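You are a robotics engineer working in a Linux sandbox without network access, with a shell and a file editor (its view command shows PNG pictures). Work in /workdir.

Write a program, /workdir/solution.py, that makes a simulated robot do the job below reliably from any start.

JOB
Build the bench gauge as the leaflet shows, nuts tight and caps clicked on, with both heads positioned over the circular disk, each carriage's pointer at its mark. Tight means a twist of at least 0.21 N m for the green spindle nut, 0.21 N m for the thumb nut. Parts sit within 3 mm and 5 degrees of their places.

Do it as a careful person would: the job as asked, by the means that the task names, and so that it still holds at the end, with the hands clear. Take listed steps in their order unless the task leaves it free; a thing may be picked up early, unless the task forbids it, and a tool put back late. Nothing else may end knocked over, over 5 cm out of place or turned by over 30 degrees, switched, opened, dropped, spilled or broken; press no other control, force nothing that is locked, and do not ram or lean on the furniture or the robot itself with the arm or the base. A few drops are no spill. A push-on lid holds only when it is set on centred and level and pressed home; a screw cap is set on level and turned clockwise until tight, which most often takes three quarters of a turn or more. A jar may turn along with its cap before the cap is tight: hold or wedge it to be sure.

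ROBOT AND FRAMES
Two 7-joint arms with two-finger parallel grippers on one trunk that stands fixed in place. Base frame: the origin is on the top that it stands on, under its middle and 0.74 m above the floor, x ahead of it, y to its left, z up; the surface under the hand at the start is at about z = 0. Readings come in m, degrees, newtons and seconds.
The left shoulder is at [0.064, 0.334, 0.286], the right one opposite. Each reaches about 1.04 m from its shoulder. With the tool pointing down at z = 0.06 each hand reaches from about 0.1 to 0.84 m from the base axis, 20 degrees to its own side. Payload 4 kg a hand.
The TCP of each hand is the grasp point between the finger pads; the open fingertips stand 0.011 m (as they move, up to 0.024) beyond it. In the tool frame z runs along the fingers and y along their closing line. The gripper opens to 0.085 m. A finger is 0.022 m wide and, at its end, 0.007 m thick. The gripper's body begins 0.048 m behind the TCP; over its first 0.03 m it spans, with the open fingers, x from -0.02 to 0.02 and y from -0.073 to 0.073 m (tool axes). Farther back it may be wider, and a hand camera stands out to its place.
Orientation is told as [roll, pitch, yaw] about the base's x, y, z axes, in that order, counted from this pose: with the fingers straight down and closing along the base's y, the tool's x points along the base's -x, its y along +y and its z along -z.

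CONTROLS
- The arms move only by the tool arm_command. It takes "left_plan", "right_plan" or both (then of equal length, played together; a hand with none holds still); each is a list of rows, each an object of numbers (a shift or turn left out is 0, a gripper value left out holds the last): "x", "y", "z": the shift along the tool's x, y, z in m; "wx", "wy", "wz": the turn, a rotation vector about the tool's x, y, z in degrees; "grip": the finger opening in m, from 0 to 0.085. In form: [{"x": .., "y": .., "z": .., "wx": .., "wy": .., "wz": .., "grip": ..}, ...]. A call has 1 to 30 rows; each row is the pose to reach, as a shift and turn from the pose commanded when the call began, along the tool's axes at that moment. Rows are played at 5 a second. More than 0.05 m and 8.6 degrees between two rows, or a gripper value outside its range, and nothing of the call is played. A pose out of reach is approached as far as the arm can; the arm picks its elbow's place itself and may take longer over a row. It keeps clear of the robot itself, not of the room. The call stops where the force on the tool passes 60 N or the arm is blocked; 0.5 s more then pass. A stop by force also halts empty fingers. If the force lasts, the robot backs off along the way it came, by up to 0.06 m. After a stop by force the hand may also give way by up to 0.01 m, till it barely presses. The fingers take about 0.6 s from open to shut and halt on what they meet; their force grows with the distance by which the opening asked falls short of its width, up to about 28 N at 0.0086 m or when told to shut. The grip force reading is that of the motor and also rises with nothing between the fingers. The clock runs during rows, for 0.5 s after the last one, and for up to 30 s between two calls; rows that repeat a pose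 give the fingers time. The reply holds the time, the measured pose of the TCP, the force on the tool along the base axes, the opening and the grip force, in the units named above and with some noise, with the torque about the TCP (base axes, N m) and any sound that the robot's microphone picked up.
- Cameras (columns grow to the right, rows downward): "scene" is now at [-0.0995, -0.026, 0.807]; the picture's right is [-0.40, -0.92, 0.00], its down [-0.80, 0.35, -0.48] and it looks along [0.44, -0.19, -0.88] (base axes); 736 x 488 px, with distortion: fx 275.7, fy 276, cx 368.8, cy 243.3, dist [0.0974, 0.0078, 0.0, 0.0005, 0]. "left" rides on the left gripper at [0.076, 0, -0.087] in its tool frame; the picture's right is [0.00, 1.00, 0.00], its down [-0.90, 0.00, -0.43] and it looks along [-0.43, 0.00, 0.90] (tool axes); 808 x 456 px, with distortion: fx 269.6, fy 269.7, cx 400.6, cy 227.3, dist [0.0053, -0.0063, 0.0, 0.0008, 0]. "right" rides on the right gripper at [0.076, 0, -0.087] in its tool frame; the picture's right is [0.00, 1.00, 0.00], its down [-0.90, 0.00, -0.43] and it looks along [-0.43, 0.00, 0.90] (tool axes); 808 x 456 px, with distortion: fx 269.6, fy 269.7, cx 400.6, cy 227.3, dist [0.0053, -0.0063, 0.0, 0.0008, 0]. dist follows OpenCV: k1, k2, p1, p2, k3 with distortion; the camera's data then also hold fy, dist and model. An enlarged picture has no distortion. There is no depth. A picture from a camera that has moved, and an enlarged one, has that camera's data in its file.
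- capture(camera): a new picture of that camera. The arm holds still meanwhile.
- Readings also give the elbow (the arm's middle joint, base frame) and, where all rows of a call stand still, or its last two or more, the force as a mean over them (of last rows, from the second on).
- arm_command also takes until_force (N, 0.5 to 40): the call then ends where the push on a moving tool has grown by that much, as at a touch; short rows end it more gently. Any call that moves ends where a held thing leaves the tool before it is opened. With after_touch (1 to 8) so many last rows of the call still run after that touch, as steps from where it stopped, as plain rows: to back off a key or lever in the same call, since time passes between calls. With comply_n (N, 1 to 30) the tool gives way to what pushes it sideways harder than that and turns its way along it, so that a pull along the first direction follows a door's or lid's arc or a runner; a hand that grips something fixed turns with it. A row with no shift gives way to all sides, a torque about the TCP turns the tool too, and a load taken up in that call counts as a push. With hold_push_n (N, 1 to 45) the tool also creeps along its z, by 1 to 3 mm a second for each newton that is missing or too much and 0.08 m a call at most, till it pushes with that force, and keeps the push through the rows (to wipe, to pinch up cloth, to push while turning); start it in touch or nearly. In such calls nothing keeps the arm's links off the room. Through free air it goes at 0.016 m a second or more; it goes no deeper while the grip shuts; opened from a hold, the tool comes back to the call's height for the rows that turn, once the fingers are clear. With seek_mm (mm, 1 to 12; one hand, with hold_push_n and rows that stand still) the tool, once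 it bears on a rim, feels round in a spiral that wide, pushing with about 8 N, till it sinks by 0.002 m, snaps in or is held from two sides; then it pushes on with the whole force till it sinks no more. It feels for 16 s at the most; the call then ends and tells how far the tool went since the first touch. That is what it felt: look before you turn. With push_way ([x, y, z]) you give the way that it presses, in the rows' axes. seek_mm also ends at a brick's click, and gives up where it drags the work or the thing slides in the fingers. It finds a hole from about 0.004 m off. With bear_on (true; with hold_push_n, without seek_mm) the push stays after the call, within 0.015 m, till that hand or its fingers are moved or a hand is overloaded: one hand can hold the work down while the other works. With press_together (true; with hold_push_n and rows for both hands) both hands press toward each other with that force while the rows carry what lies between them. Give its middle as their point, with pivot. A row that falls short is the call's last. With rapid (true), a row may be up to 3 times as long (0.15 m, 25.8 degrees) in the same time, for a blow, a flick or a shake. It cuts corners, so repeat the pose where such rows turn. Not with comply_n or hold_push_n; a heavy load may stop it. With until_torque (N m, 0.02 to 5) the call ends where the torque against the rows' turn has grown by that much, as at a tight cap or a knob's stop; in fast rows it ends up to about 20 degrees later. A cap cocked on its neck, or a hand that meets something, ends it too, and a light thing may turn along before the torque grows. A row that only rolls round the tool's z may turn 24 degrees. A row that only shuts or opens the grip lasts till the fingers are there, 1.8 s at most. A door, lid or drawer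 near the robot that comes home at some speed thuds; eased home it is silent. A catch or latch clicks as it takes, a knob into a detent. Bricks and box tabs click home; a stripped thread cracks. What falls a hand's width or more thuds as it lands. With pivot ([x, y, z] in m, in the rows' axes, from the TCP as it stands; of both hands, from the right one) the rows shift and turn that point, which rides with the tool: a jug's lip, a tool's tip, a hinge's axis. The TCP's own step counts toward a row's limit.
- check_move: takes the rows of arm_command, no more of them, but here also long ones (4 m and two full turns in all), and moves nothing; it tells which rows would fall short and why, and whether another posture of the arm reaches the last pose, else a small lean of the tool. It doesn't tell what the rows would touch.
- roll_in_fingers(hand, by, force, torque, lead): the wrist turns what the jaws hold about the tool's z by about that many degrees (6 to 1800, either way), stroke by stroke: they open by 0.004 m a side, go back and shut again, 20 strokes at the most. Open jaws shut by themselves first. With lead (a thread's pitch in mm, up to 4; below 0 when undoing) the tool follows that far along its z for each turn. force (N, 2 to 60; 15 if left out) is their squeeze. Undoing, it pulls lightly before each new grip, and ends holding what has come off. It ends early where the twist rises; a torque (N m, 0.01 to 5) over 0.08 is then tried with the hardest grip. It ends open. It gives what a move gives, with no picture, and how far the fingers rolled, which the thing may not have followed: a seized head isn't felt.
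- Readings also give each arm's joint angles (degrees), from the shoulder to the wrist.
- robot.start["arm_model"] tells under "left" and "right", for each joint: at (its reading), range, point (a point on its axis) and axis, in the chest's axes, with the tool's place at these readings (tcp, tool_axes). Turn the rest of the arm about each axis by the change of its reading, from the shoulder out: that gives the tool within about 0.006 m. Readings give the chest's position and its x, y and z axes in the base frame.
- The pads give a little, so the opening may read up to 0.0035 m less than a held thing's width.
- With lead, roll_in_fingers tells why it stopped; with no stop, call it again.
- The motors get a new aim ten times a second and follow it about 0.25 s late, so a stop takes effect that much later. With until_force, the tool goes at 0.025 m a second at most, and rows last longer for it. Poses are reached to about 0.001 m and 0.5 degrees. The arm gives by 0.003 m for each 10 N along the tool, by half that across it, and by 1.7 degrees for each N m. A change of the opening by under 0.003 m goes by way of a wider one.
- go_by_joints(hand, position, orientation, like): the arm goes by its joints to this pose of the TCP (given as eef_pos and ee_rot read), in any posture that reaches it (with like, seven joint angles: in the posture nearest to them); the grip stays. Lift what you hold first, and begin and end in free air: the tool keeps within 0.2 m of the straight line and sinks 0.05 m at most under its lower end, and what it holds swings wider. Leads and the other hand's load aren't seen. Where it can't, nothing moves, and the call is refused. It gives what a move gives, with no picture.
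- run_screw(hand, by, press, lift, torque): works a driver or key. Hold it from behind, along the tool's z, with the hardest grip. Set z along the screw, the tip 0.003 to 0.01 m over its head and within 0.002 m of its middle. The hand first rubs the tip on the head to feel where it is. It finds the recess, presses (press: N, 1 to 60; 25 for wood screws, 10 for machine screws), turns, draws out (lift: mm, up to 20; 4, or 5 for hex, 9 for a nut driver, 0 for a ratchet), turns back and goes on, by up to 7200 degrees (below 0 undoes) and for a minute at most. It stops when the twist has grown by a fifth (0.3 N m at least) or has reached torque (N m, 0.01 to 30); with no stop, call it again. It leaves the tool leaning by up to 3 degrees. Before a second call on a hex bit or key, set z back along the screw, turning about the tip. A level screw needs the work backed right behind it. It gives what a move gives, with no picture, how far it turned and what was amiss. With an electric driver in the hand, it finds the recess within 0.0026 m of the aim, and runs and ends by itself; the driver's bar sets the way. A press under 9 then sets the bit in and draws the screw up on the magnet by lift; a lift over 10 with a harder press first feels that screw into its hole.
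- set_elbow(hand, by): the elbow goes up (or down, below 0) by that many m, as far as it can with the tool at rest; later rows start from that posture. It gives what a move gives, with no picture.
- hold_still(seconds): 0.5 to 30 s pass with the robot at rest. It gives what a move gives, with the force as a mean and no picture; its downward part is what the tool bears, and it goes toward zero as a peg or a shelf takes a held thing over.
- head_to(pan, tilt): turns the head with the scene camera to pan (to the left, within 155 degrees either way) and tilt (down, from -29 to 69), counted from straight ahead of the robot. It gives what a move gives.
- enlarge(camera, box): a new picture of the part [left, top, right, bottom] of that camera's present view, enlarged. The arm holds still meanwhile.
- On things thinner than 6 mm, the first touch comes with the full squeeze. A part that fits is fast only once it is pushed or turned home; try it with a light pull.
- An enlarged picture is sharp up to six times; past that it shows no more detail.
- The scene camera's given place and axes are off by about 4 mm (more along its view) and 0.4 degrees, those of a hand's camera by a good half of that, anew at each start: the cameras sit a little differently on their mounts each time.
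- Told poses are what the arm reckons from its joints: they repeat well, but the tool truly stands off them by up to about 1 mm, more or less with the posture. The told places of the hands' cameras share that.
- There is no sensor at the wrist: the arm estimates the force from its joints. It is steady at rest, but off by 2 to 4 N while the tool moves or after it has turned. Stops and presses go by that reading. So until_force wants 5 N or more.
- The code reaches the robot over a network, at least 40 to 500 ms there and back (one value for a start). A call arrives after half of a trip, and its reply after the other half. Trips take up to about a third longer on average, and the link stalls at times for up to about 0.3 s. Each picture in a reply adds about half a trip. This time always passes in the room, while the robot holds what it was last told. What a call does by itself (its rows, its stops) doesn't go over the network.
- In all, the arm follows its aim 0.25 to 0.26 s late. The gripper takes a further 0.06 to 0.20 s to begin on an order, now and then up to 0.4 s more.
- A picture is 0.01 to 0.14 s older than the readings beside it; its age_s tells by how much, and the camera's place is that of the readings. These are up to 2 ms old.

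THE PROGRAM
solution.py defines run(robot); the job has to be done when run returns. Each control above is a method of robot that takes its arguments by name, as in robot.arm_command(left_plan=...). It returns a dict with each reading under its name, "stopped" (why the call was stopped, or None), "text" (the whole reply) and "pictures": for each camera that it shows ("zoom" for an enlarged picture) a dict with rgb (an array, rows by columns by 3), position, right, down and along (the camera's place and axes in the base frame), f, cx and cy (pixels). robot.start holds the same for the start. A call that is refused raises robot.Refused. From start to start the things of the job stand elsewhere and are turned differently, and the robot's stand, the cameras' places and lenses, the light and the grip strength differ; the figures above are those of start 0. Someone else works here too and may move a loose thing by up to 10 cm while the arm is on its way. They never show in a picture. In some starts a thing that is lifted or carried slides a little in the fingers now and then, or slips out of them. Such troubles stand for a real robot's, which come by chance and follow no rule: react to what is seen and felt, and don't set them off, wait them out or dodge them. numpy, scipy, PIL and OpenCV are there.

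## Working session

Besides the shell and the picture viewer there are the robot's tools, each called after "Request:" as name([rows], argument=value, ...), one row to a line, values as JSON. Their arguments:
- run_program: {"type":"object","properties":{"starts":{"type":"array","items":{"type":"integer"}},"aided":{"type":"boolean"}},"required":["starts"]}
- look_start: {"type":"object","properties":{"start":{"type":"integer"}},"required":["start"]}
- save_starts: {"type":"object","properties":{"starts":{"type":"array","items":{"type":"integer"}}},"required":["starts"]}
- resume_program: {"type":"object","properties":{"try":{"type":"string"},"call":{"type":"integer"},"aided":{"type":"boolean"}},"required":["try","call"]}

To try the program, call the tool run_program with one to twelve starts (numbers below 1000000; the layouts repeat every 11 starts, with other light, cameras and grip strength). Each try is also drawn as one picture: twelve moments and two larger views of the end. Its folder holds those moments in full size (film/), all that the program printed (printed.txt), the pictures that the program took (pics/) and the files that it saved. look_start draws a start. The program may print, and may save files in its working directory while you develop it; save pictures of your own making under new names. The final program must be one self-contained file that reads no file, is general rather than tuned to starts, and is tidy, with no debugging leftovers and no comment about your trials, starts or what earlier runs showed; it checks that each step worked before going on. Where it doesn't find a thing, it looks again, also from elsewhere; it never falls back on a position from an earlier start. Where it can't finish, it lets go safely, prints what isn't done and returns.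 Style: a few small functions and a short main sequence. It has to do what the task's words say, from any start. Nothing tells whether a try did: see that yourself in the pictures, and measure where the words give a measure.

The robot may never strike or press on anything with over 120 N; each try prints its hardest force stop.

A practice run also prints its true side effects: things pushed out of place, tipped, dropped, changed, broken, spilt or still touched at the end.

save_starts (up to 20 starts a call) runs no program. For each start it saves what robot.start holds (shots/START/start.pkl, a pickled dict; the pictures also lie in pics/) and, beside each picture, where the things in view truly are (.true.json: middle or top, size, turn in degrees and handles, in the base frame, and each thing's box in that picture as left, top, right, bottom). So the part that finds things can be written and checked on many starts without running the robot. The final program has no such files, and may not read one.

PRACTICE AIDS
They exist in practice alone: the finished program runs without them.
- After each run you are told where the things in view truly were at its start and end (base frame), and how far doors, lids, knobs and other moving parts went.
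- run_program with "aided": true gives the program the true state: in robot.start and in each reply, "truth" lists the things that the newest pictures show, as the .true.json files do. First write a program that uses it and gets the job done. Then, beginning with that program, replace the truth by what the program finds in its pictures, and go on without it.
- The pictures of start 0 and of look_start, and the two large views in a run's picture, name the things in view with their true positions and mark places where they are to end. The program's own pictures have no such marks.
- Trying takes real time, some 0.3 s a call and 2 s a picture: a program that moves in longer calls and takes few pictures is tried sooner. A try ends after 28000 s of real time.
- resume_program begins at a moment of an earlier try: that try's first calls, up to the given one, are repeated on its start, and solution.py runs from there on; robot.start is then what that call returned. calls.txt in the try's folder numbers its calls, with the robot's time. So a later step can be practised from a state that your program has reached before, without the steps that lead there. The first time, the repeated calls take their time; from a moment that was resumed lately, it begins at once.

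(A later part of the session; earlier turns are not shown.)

View /workdir/view/all_scene.png

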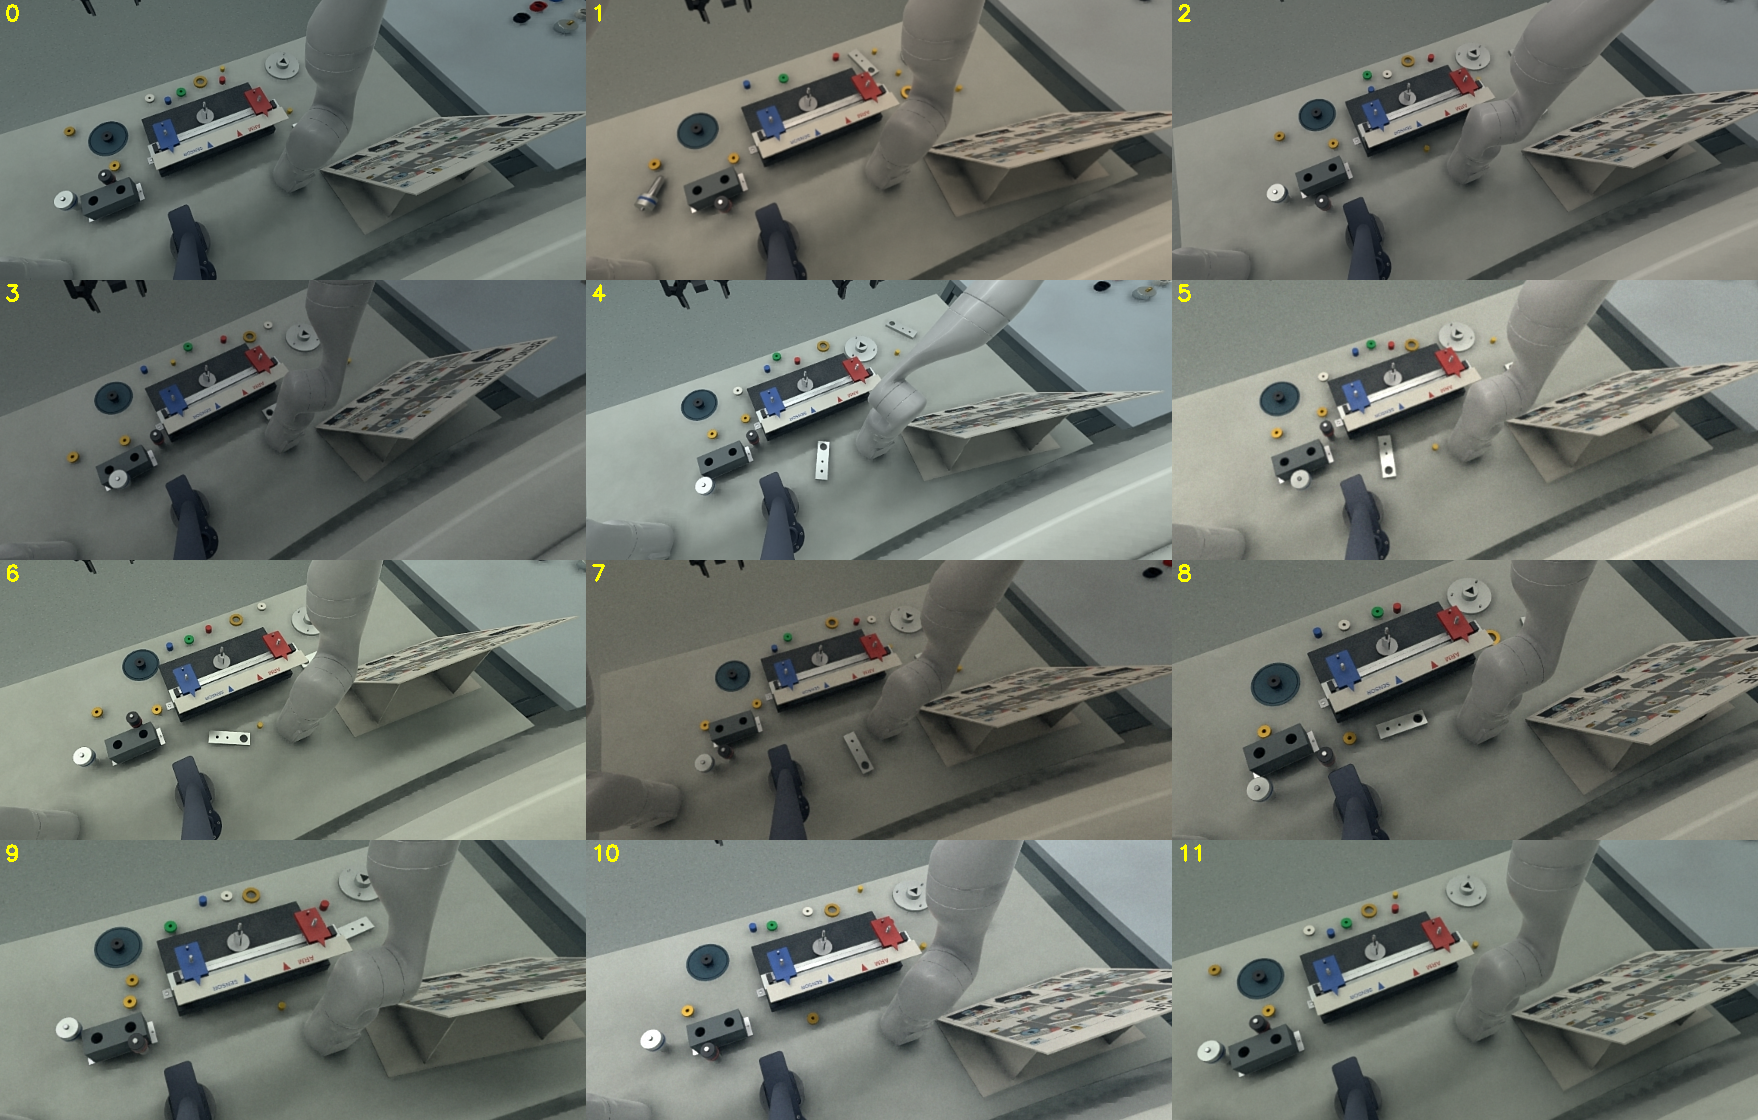

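```bash
cd /workdir; cat > geo.py <<'E'
import numpy as np, cv2
def ray(p,uv):
    uv=np.array(uv,float).reshape(-1,1,2)
    K=np.array([[p['f'],0,p['cx']],[0,p.get('fy',p['f']),p['cy']],[0,0,1]])
    n=cv2.undistortPoints(uv,K,np.array(p.get('dist',[0]*5),float)).reshape(-1,2)
    R=np.array([p['right'],p['down'],p['along']],float)
    return np.c_[n,np.ones(len(n))]@R
def onz(p,uv,z):
    r=ray(p,uv); o=np.array(p['position'])
    return o+r*((z-o[2])/r[:,2])[:,None]
def proj(p,P):
    P=np.array(P,float).reshape(-1,3)
    R=np.array([p['right'],p['down'],p['along']],float)
    c=(P-np.array(p['position']))@R.T
    K=np.array([[p['f'],0,p['cx']],[0,p.get('fy',p['f']),p['cy']],[0,0,1]])
    return cv2.projectPoints(c,np.zeros(3),np.zeros(3),K,np.array(p.get('dist',[0]*5),float))[0].reshape(-1,2)
E
python3 -c "
import pickle,cv2,numpy as np
from geo import *
d=pickle.load(open('shots/0/start.pkl','rb'))
p=d['pictures']['scene']
cv2.imwrite('view/s0.png',cv2.resize(p['rgb'][:,:,::-1],None,fx=2.5,fy=2.5,interpolation=cv2.INTER_CUBIC))
print(onz(p,[(470,290),(517,353),(663,306),(625,265)],0))
for z in (0.2,0.3,0.35,0.4): print(onz(p,[(560,311),(736,235),(590,238)],z))
"
```

```text
[[ 0.04080621 -0.41833363  0.        ]
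 [-0.15109276 -0.43131453  0.        ]
 [-0.18619625 -0.85950704  0.        ]
 [-0.06083632 -0.8736289   0.        ]]
[[-0.10308955 -0.46574769  0.2       ]
 [-0.09586268 -0.91612336  0.2       ]
 [ 0.01124586 -0.65079309  0.2       ]]
[[-0.10249819 -0.39330162  0.3       ]
 [-0.09646191 -0.7694803   0.3       ]
 [-0.00699892 -0.54786178  0.3       ]]
[[-0.10220251 -0.35707858  0.35      ]
 [-0.09676153 -0.69615877  0.35      ]
 [-0.01612132 -0.49639612  0.35      ]]
[[-0.10190683 -0.32085554  0.4       ]
 [-0.09706114 -0.62283724  0.4       ]
 [-0.02524371 -0.44493046  0.4       ]]
```

View /workdir/view/s0.png

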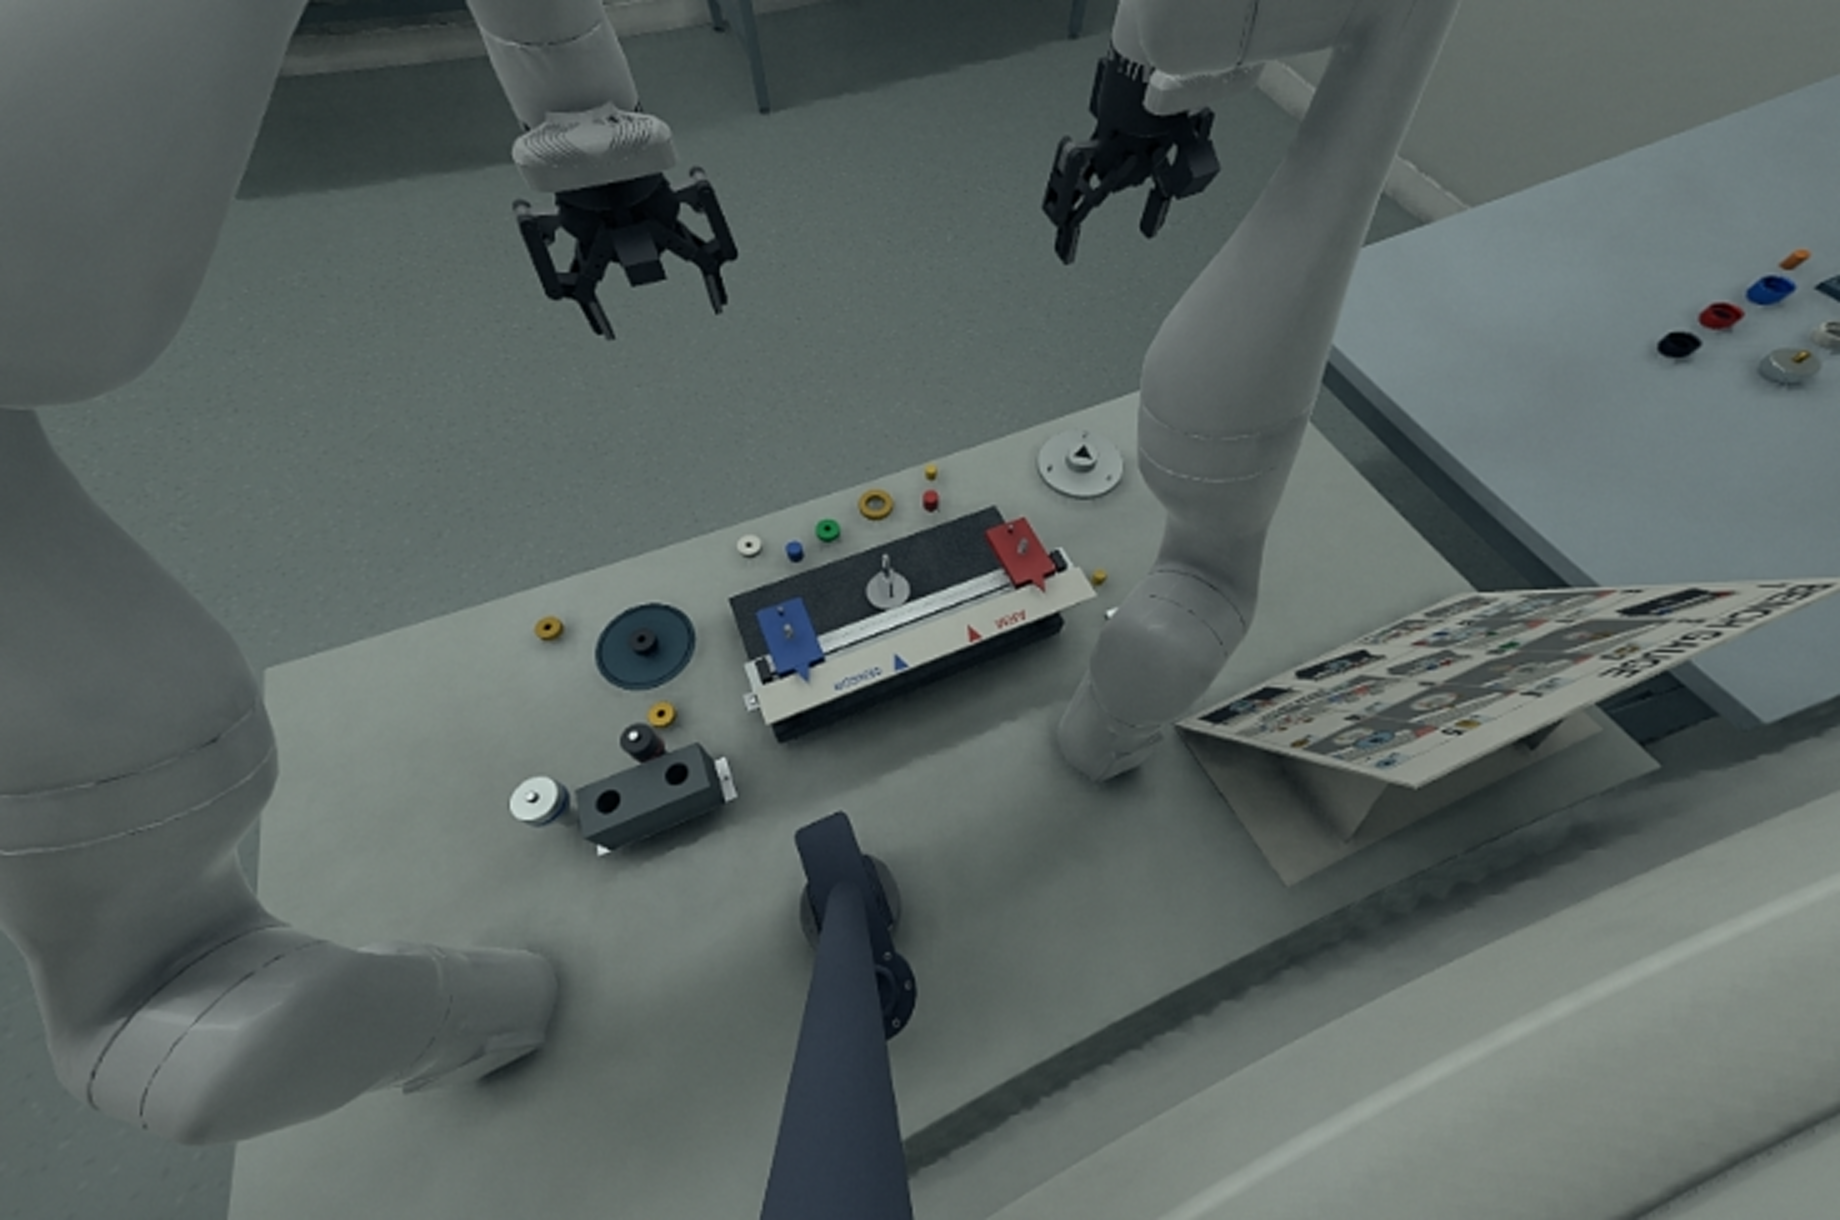

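```bash
cd /workdir; mkdir -p dev; cat > dev/base0.py <<'E'
import numpy as np, cv2, pickle, time
from scipy.spatial.transform import Rotation as Rot
DOWN=np.diag([-1.,1.,-1.])
def rpy(r,p,y): return Rot.from_euler('xyz',[r,p,y],degrees=True).as_matrix()@DOWN
class Bot:
    def __init__(s,robot):
        s.r=robot; s.last=robot.start
    def pose(s,h):
        return np.array(s.last[h+'_eef_pos'],float), rpy(*s.last[h+'_ee_rot'])
    def call(s,name,**k):
        r=getattr(s.r,name)(**k)
        if 'left_eef_pos' in r: s.last=r
        return r
    def rows(s,h,p,R,step=0.04,turn=7.5,grip=None,n=None):
        p0,R0=s.pose(h)
        if R is None: R=R0
        d=R0.T@(np.array(p)-p0); w=Rot.from_matrix(R0.T@R).as_rotvec(degrees=True)
        n=n or max(1,int(np.ceil(max(np.linalg.norm(d)/step,np.linalg.norm(w)/turn))))
        rows=[]
        for i in range(1,n+1):
            f=i/n
            row=dict(zip(('x','y','z','wx','wy','wz'),map(float,np.r_[d*f,w*f])))
            if grip is not None: row['grip']=grip
            rows.append(row)
        return rows
    def move(s,h,p,R=None,step=0.04,turn=7.5,grip=None,**k):
        while True:
            rows=s.rows(h,p,R,step,turn,grip)
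            r=s.call('arm_command',**{h+'_plan':rows[:30]},**k)
            if r['stopped']: print('STOP',r['stopped'])
            if len(rows)<=30 or r['stopped']: return r
    def grip(s,h,w):
        return s.call('arm_command',**{h+'_plan':[{'grip':w}]})
    def pic(s,c):
        return s.call('capture',camera=c)['pictures'][c]
    def zoom(s,c,box):
        return s.call('enlarge',camera=c,box=[int(v) for v in box])['pictures']['zoom']
def save(name,p):
    cv2.imwrite(name+'.png',p['rgb'][:,:,::-1]); pickle.dump(p,open(name+'.pkl','wb'))
E
cat dev/base0.py > solution.py; cat >> solution.py <<'E'
def run(robot):
    b=Bot(robot)
    t=time.time()
    r=b.move('right',[0.35,-0.62,0.40],rpy(0,0,0))
    print(r['text'], r.keys(), r['pictures'].keys(), time.time()-t)
    r=b.move('right',[0.28,-0.64,0.36],rpy(0,0,-90))
    print(r['text'])
    r=b.move('right',[0.22,-0.64,0.30],rpy(0,0,-179))
    print(r['text'])
    R=Rot.from_euler('y',30,degrees=True).as_matrix()@rpy(0,0,-179)
    r=b.move('right',[0.20,-0.64,0.28],R)
    print(r['text'])
    t=time.time()
    r=b.call('capture',camera='right'); print(r['text'],time.time()-t)
    t=time.time()
    r=b.call('enlarge',camera='right',box=[200,0,600,240]); print(r['text'],time.time()-t,{k:(v if k!='rgb' else v.shape) for k,v in r['pictures']['zoom'].items()})
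E
```

```text
(no output)
```

Request:
run_program(starts=[0])

```text
start 0: the program ran to its end; ended at 7 s after 6 calls; force stops 0; side effects: none; picture: runs/003_start0/film.png
truly, at the start (base frame, m): brass spacer ring middle [0.482, -0.213, 0.005], turned 149.0 degrees; small turntable middle [0.433, -0.516, 0.014], turned -126.0 degrees; disk rest middle [0.25, -0.442, 0.009], turned 99.0 degrees; disk rest middle [0.502, -0.308, 0.009], turned -5.0 degrees; disk rest middle [0.276, -0.391, 0.009], turned 25.0 degrees; small circular disk middle [0.389, 0.133, 0.01], turned 87.0 degrees; clamp collar middle [0.482, -0.028, 0.005], turned -81.0 degrees; small arm head middle [0.228, 0.144, 0.055], turned -18.0 degrees; head bracket middle [0.253, -0.649, 0.006], turned 51.0 degrees; small sensor head middle [0.212, 0.248, 0.049], turned 138.0 degrees; green spindle nut middle [0.463, -0.134, 0.008], turned -65.0 degrees; thumb nut middle [0.286, 0.134, 0.008], turned 56.0 degrees; lamp cap middle [0.454, -0.286, 0.011], turned -76.0 degrees; thumb nut middle [0.453, 0.233, 0.008], turned -12.0 degrees; filter cap middle [0.446, -0.082, 0.011], turned -32.0 degrees; red carriage middle [0.248, -0.305, 0.148], slid to 0.0 (shut 0.0, open 0.105)
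truly, at the end (base frame, m): brass spacer ring middle [0.482, -0.213, 0.005], turned 149.0 degrees; small turntable middle [0.433, -0.516, 0.014], turned -126.0 degrees; disk rest middle [0.25, -0.442, 0.009], turned 99.0 degrees; disk rest middle [0.502, -0.308, 0.009], turned -5.0 degrees; disk rest middle [0.276, -0.391, 0.009], turned 25.0 degrees; small circular disk middle [0.389, 0.133, 0.01], turned 87.0 degrees; clamp collar middle [0.482, -0.028, 0.005], turned -81.0 degrees; head bracket middle [0.14, -0.439, 0.006], turned 89.0 degrees; small arm head middle [0.228, 0.144, 0.055], turned -18.0 degrees; head bracket middle [0.253, -0.649, 0.006], turned 51.0 degrees; small sensor head middle [0.212, 0.248, 0.049], turned 138.0 degrees; green spindle nut middle [0.463, -0.134, 0.008], turned -65.0 degrees; thumb nut middle [0.286, 0.134, 0.008], turned 56.0 degrees; lamp cap middle [0.454, -0.286, 0.011], turned -76.0 degrees; thumb nut middle [0.453, 0.233, 0.008], turned -12.0 degrees; filter cap middle [0.446, -0.082, 0.011], turned -32.0 degrees
truly, parts that move: red carriage slides from 0 (shut) to 105 (open) mm: 0 at the start, 0 to 0 on the way, 0 at the end; blue carriage slides from 0 (shut) to 105 (open) mm: 0 at the start, 0 to 0 on the way, 0 at the end
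1, 99.1, -173.5]
right_elbow: [0.3111, -0.3299, 0.624]
right joints allow a turn about the tool's z of: [20.0, -360.0]
chest position: [0.0, -0.0001, 0.286]
chest axes: [[1.0, 0.0, 0.0], [0.0, 1.0, 0.0], [0.0, 0.0, 1.0]]
head pan, tilt: [-23.3, 61.2]
t: 6.2
left_eef_pos: [0.459, -0.0302, 0.3917]
left_ee_rot: [0.0, 0.0, 0.0]
left_wrist_force: [0.3, 0.0, -0.4]
left_ft_torque: [0.06, 0.04, -0.09]
left_grip_width: 0.0852
left_grip_force: 0.1
left_joint angles: [44.1, 32.9, 5.0, 45.6, -2.8, 101.5, 139.6]
left_elbow: [0.2281, 0.175, 0.639]
right_eef_pos: [0.2584, -0.639, 0.3392]
right_ee_rot: [0.5, -0.2, -119.3]
right_wrist_force: [-2.0, -1.5, -2.8]
right_ft_torque: [-0.02, -0.09, -0.02]
right_grip_width: 0.0852
right_grip_force: 0.0
right_joint angles: [-9.0, 57.5, 126.4, 93.9, -50.5, 117.4, -175.5]
right_elbow: [0.4111, -0.4019, 0.5079]
right hand out of reach, approached as far as the arm can: row 5 (row 5: joint 6, 7 at its end (1 is at the shoulder); short by 0.005 m and 8.0 degrees)
right joints allow a turn about the tool's z of: [0.0, -360.0]
chest position: [0.0, -0.0001, 0.286]
chest axes: [[1.0, 0.0, 0.0], [0.0, 1.0, 0.0], [0.0, 0.0, 1.0]]
head pan, tilt: [-23.3, 61.2]
t: 7.2
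left_eef_pos: [0.459, -0.0301, 0.3916]
left_ee_rot: [0.0, 0.0, 0.0]
left_wrist_force: [0.5, -0.6, -0.2]
left_ft_torque: [0.14, 0.08, -0.1]
left_grip_width: 0.0852
left_grip_force: 0.1
left_joint angles: [44.1, 32.9, 5.0, 45.6, -2.8, 101.5, 139.6]
left_elbow: [0.228, 0.174, 0.6388]
right_eef_pos: [0.2574, -0.6382, 0.3381]
right_ee_rot: [0.1, -0.7, -119.7]
right_wrist_force: [-1.1, -0.6, -3.3]
right_ft_torque: [-0.11, 0.11, -0.07]
right_grip_width: 0.0852
right_grip_force: 0.0
right_joint angles: [-8.7, 57.8, 126.7, 94.2, -50.2, 117.0, -175.7]
right_elbow: [0.4119, -0.3999, 0.5062]
right hand out of reach, approached as far as the arm can: row 1 (row 1: joint 6, 7 at its end (1 is at the shoulder); short by 0.007 m and 7.0 degrees)
right joints allow a turn about the tool's z of: [0.0, -360.0]
chest position: [0.0, -0.0001, 0.286]
chest axes: [[1.0, -0.0001, 0.0], [0.0001, 1.0, 0.0], [0.0, 0.0, 1.0]]
head pan, tilt: [-23.3, 61.2]
taken 1.1843111515045166
1.89 times; it has an f, cx and cy of its own 0.9562890529632568 {'position': array([ 0.294 , -0.5712,  0.4239]), 'right': array([ 8.671e-01, -4.982e-01,  8.000e-04]), 'down': array([-0.4472, -0.7776,  0.4421]), 'along': array([-0.2196, -0.3837, -0.8969]), 'f': 509.3, 'cx': 406.1, 'cy': 431.2, 'age_s': 0.047, 'rgb': (455, 808, 3)}
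```

```bash
cd /workdir; ls runs/003_start0 runs/003_start0/pics; cat runs/003_start0/calls.txt | cut -c1-200; head -30 runs/003_start0/printed.txt
cat dev/base0.py > solution.py; cat >> solution.py <<'E'
def run(robot):
    b=Bot(robot)
    r=b.move('right',[0.35,-0.62,0.40],rpy(0,0,60))
    r=b.move('right',[0.30,-0.64,0.36],rpy(0,0,179))
    print(r['text'])
    R=Rot.from_euler('y',30,degrees=True).as_matrix()@rpy(0,0,179)
    r=b.move('right',[0.15,-0.64,0.30],R)
    print(r['text'])
    b.pic('right')
    b.zoom('right',[200,0,600,240])
E
```

```text
runs/003_start0:
calls.txt
film
film.png
pics
printed.txt
solution.py

runs/003_start0/pics:
000_left.json
000_left.png
000_right.json
000_right.png
000_scene.json
000_scene.png
006_right.json
006_right.png
007_zoom.json
007_zoom.png
1 1.7 s arm_command
2 4.7 s arm_command
3 6.2 s arm_command
4 7.2 s arm_command
5 7.2 s capture
6 7.3 s enlarge
t: 1.7
left_eef_pos: [0.4589, -0.0302, 0.3917]
left_ee_rot: [0.0, 0.0, 0.0]
left_wrist_force: [0.0, 0.3, -0.2]
left_ft_torque: [0.01, -0.01, -0.03]
left_grip_width: 0.0852
left_grip_force: 0.1
left_joint angles: [44.1, 32.9, 5.1, 45.7, -2.8, 101.5, 139.6]
left_elbow: [0.2281, 0.175, 0.639]
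right_eef_pos: [0.3494, -0.6205, 0.3993]
right_ee_rot: [0.0, 0.0, 0.0]
right_wrist_force: [-0.3, -1.4, 0.4]
right_ft_torque: [0.21, 0.15, 0.09]
right_grip_width: 0.0852
right_grip_force: 0.0
right_joint angles: [-2.8, 18.6, 62.4, 75.8, -16.5, 95.1, -117.5]
right_elbow: [0.1991, -0.3461, 0.683]
right joints allow a turn about the tool's z of: [90.0, -310.0]
chest position: [0.0, -0.0001, 0.286]
chest axes: [[1.0, -0.0001, 0.0], [0.0001, 1.0, 0.0], [0.0, 0.0, 1.0]]
head pan, tilt: [-23.3, 61.2] dict_keys(['stopped', 'text', 't', 'left_eef_pos', 'left_ee_rot', 'left_wrist_force', 'left_ft_torque', 'left_grip_width', 'left_grip_force', 'left_joint angles', 'left_elbow', 'right_eef_pos', 'right_ee_rot', 'right_wrist_force', 'right_ft_torque', 'right_grip_width', 'right_grip_force', 'right_joint angles', 'right_elbow', "right joints allow a turn about the tool's z of", 'chest position', 'chest axes', 'head pan, tilt', 'pictures']) dict_keys([]) 1.5938029289245605
t: 4.7
left_eef_pos: [0.459, -0.0301, 0.3917]
left_ee_rot: [0.0, 0.0, 0.0]
left_wrist_force: [0.2, 0.0, -0.5]
left_ft_torque: [0.05, 0.02, -0.07]
left_grip_width: 0.0852
left_grip_force: 0.0
left_joint angles: [44.1, 32.9, 5.1, 45.7, -2.8, 101.5, 139.6]
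left_elbow: [0.2281, 0.175, 0.639]
```

Request:
run_program(starts=[0])

```text
start 0: the program ran to its end; ended at 8 s after 5 calls; force stops 0; side effects: none; picture: runs/004_start0/film.png
truly, at the start (base frame, m): brass spacer ring middle [0.482, -0.213, 0.005], turned 149.0 degrees; small turntable middle [0.433, -0.516, 0.014], turned -126.0 degrees; disk rest middle [0.25, -0.442, 0.009], turned 99.0 degrees; disk rest middle [0.502, -0.308, 0.009], turned -5.0 degrees; disk rest middle [0.276, -0.391, 0.009], turned 25.0 degrees; small circular disk middle [0.389, 0.133, 0.01], turned 87.0 degrees; clamp collar middle [0.482, -0.028, 0.005], turned -81.0 degrees; small arm head middle [0.228, 0.144, 0.055], turned -18.0 degrees; head bracket middle [0.253, -0.649, 0.006], turned 51.0 degrees; small sensor head middle [0.212, 0.248, 0.049], turned 138.0 degrees; green spindle nut middle [0.463, -0.134, 0.008], turned -65.0 degrees; thumb nut middle [0.286, 0.134, 0.008], turned 56.0 degrees; lamp cap middle [0.454, -0.286, 0.011], turned -76.0 degrees; thumb nut middle [0.453, 0.233, 0.008], turned -12.0 degrees; filter cap middle [0.446, -0.082, 0.011], turned -32.0 degrees; red carriage middle [0.248, -0.305, 0.148], slid to 0.0 (shut 0.0, open 0.105)
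truly, at the end (base frame, m): brass spacer ring middle [0.482, -0.213, 0.005], turned 149.0 degrees; small turntable middle [0.433, -0.516, 0.014], turned -126.0 degrees; disk rest middle [0.25, -0.442, 0.009], turned 99.0 degrees; disk rest middle [0.502, -0.308, 0.009], turned -5.0 degrees; disk rest middle [0.276, -0.391, 0.009], turned 25.0 degrees; small circular disk middle [0.389, 0.133, 0.01], turned 87.0 degrees; clamp collar middle [0.482, -0.028, 0.005], turned -81.0 degrees; head bracket middle [0.14, -0.439, 0.006], turned 89.0 degrees; small arm head middle [0.228, 0.144, 0.055], turned -18.0 degrees; head bracket middle [0.253, -0.649, 0.006], turned 51.0 degrees; small sensor head middle [0.212, 0.248, 0.049], turned 138.0 degrees; green spindle nut middle [0.463, -0.134, 0.008], turned -65.0 degrees; thumb nut middle [0.286, 0.134, 0.008], turned 56.0 degrees; lamp cap middle [0.454, -0.286, 0.011], turned -76.0 degrees; thumb nut middle [0.453, 0.233, 0.008], turned -12.0 degrees; filter cap middle [0.446, -0.082, 0.011], turned -32.0 degrees
truly, parts that move: red carriage slides from 0 (shut) to 105 (open) mm: 0 at the start, 0 to 0 on the way, 0 at the end; blue carriage slides from 0 (shut) to 105 (open) mm: 0 at the start, 0 to 0 on the way, 0 at the end
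t: 6.1
left_eef_pos: [0.459, -0.0301, 0.3917]
left_ee_rot: [0.0, 0.0, 0.0]
left_wrist_force: [0.3, 0.0, -0.6]
left_ft_torque: [0.05, 0.02, -0.08]
left_grip_width: 0.0852
left_grip_force: 0.0
left_joint angles: [44.1, 32.9, 5.0, 45.7, -2.8, 101.5, 139.6]
left_elbow: [0.2281, 0.175, 0.639]
right_eef_pos: [0.2992, -0.6405, 0.3604]
right_ee_rot: [-0.1, -0.2, 179.3]
right_wrist_force: [0.8, 0.0, 5.4]
right_ft_torque: [0.39, -0.05, 0.17]
right_grip_width: 0.0852
right_grip_force: 0.0
right_joint angles: [-27.5, 11.5, 31.8, 85.1, -5.9, 85.3, 58.5]
right_elbow: [0.1341, -0.376, 0.6969]
right joints allow a turn about the tool's z of: [280.0, -120.0]
chest position: [0.0, -0.0001, 0.286]
chest axes: [[1.0, 0.0, 0.0], [0.0, 1.0, 0.0], [0.0, 0.0, 1.0]]
head pan, tilt: [-23.3, 61.2]
t: 7.7
left_eef_pos: [0.459, -0.0301, 0.3917]
left_ee_rot: [0.0, 0.0, 0.0]
left_wrist_force: [0.8, -0.7, -0.8]
left_ft_torque: [0.16, 0.1, -0.07]
left_grip_width: 0.0852
left_grip_force: 0.1
left_joint angles: [44.1, 32.9, 5.0, 45.7, -2.8, 101.5, 139.6]
left_elbow: [0.2281, 0.175, 0.639]
right_eef_pos: [0.15, -0.6383, 0.2996]
right_ee_rot: [0.7, -30.0, 178.5]
right_wrist_force: [0.3, 0.2, 5.2]
right_ft_torque: [0.21, -0.53, 0.18]
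right_grip_width: 0.0852
right_grip_force: 0.1
right_joint angles: [-23.6, 15.9, 36.3, 99.9, 16.5, 83.1, 54.5]
right_elbow: [0.1659, -0.3841, 0.6899]
right joints allow a turn about the tool's z of: [320.0, -130.0]
chest position: [0.0, -0.0001, 0.286]
chest axes: [[1.0, 0.0, 0.0], [0.0, 1.0, 0.0], [0.0, 0.0, 1.0]]
head pan, tilt: [-23.3, 61.2]
```

```bash
cd /workdir; ls runs/004_start0/pics; python3 -c "
import cv2,numpy as np,glob
f=sorted(glob.glob('runs/004_start0/pics/00[1-9]*png'))
cv2.imwrite('view/a.png',np.vstack([cv2.imread(x)[::-1,::-1,:][:, :808] for x in f]))
"
```

```text
000_left.json
000_left.png
000_right.json
000_right.png
000_scene.json
000_scene.png
005_right.json
005_right.png
006_zoom.json
006_zoom.png
```

View /workdir/view/a.png

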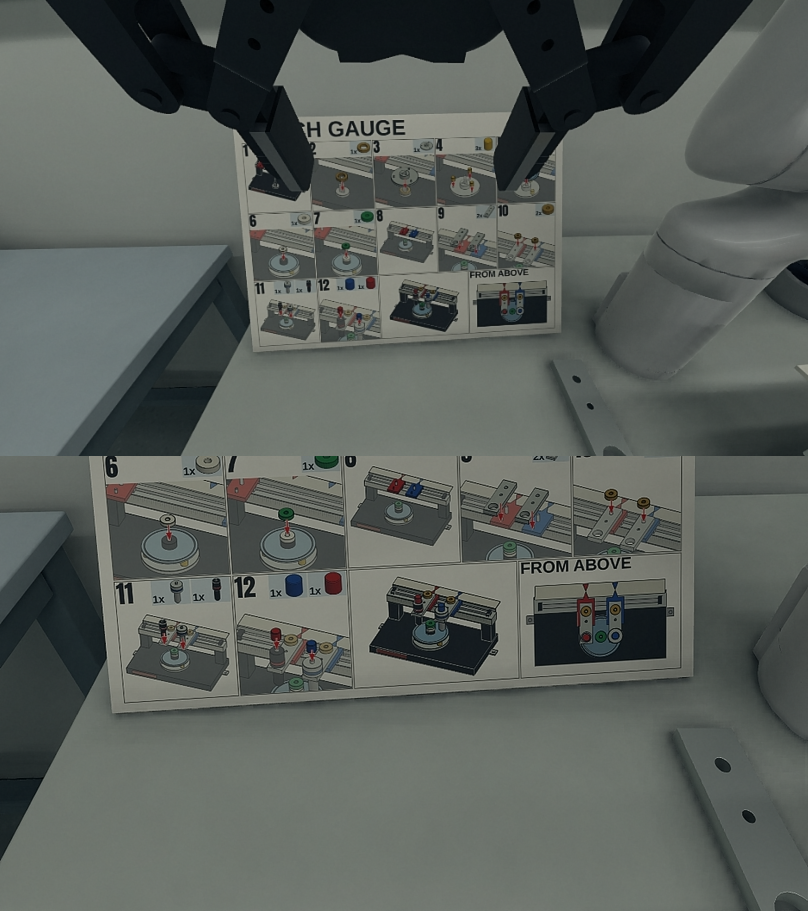

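```bash
cd /workdir; cat dev/base0.py geo.py > solution.py; cat >> solution.py <<'E'
def run(robot):
    b=Bot(robot)
    r=b.move('right',[0.35,-0.62,0.40],rpy(0,0,60))
    r=b.move('right',[0.30,-0.64,0.36],rpy(0,0,179))
    R=Rot.from_euler('y',45,degrees=True).as_matrix()@rpy(0,0,179)
    r=b.move('right',[0.10,-0.64,0.30],R)
    p=b.pic('right')
    for i in range(3):
        for j in range(3):
            x0=200+j*130; y0=50+i*75
            b.zoom('right',[x0,y0,x0+160,y0+95])
E
```

```text
(no output)
```

Request:
run_program(starts=[0])

```text
start 0: the program ran to its end; ended at 9 s after 13 calls; force stops 0; side effects: none; picture: runs/005_start0/film.png
truly, at the start (base frame, m): brass spacer ring middle [0.482, -0.213, 0.005], turned 149.0 degrees; small turntable middle [0.433, -0.516, 0.014], turned -126.0 degrees; disk rest middle [0.25, -0.442, 0.009], turned 99.0 degrees; disk rest middle [0.502, -0.308, 0.009], turned -5.0 degrees; disk rest middle [0.276, -0.391, 0.009], turned 25.0 degrees; small circular disk middle [0.389, 0.133, 0.01], turned 87.0 degrees; clamp collar middle [0.482, -0.028, 0.005], turned -81.0 degrees; small arm head middle [0.228, 0.144, 0.055], turned -18.0 degrees; head bracket middle [0.253, -0.649, 0.006], turned 51.0 degrees; small sensor head middle [0.212, 0.248, 0.049], turned 138.0 degrees; green spindle nut middle [0.463, -0.134, 0.008], turned -65.0 degrees; thumb nut middle [0.286, 0.134, 0.008], turned 56.0 degrees; lamp cap middle [0.454, -0.286, 0.011], turned -76.0 degrees; thumb nut middle [0.453, 0.233, 0.008], turned -12.0 degrees; filter cap middle [0.446, -0.082, 0.011], turned -32.0 degrees; red carriage middle [0.248, -0.305, 0.148], slid to 0.0 (shut 0.0, open 0.105)
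truly, at the end (base frame, m): brass spacer ring middle [0.482, -0.213, 0.005], turned 149.0 degrees; small turntable middle [0.433, -0.516, 0.014], turned -126.0 degrees; disk rest middle [0.25, -0.442, 0.009], turned 99.0 degrees; disk rest middle [0.502, -0.308, 0.009], turned -5.0 degrees; disk rest middle [0.276, -0.391, 0.009], turned 25.0 degrees; small circular disk middle [0.389, 0.133, 0.01], turned 87.0 degrees; clamp collar middle [0.482, -0.028, 0.005], turned -81.0 degrees; small arm head middle [0.228, 0.144, 0.055], turned -18.0 degrees; head bracket middle [0.253, -0.649, 0.006], turned 51.0 degrees; small sensor head middle [0.212, 0.248, 0.049], turned 138.0 degrees; green spindle nut middle [0.463, -0.134, 0.008], turned -65.0 degrees; thumb nut middle [0.286, 0.134, 0.008], turned 56.0 degrees; lamp cap middle [0.454, -0.286, 0.011], turned -76.0 degrees; thumb nut middle [0.453, 0.233, 0.008], turned -12.0 degrees; filter cap middle [0.446, -0.082, 0.011], turned -32.0 degrees; gauge leaflet middle [-0.049, -0.634, 0.133], turned 92.0 degrees
truly, parts that move: red carriage slides from 0 (shut) to 105 (open) mm: 0 at the start, 0 to 0 on the way, 0 at the end; blue carriage slides from 0 (shut) to 105 (open) mm: 0 at the start, 0 to 0 on the way, 0 at the end
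```

```bash
cd /workdir; ls runs/005_start0/pics; python3 -c "
import cv2,numpy as np,glob
f=sorted(glob.glob('runs/005_start0/pics/*right.png'))[-1]
cv2.imwrite('view/a.png',cv2.imread(f)[::-1,::-1,:])
"
```

```text
000_left.json
000_left.png
000_right.json
000_right.png
000_scene.json
000_scene.png
005_right.json
005_right.png
006_zoom.json
006_zoom.png
007_zoom.json
007_zoom.png
008_zoom.json
008_zoom.png
009_zoom.json
009_zoom.png
010_zoom.json
010_zoom.png
011_zoom.json
011_zoom.png
012_zoom.json
012_zoom.png
013_zoom.json
013_zoom.png
014_zoom.json
014_zoom.png
```

View /workdir/view/a.png

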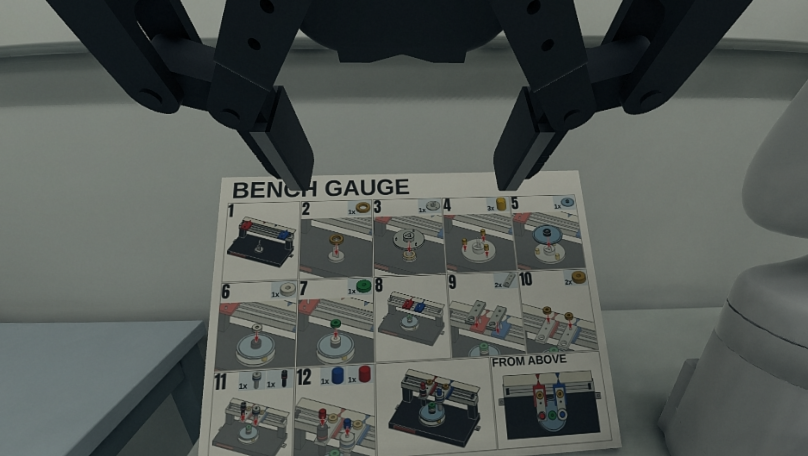

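```bash
cd /workdir; python3 -c "
import cv2,numpy as np,glob
f=sorted(glob.glob('runs/005_start0/pics/*zoom.png'))
ims=[cv2.convertScaleAbs(cv2.imread(x)[::-1,::-1,:],alpha=1.7) for x in f][::-1]
print([i.shape for i in ims])
for k in range(3): cv2.imwrite(f'view/l{k}.png',np.hstack(ims[3*k:3*k+3]))
"
```

```text
[(455, 808, 3), (455, 808, 3), (455, 808, 3), (455, 808, 3), (455, 808, 3), (455, 808, 3), (455, 808, 3), (455, 808, 3), (455, 808, 3)]
```

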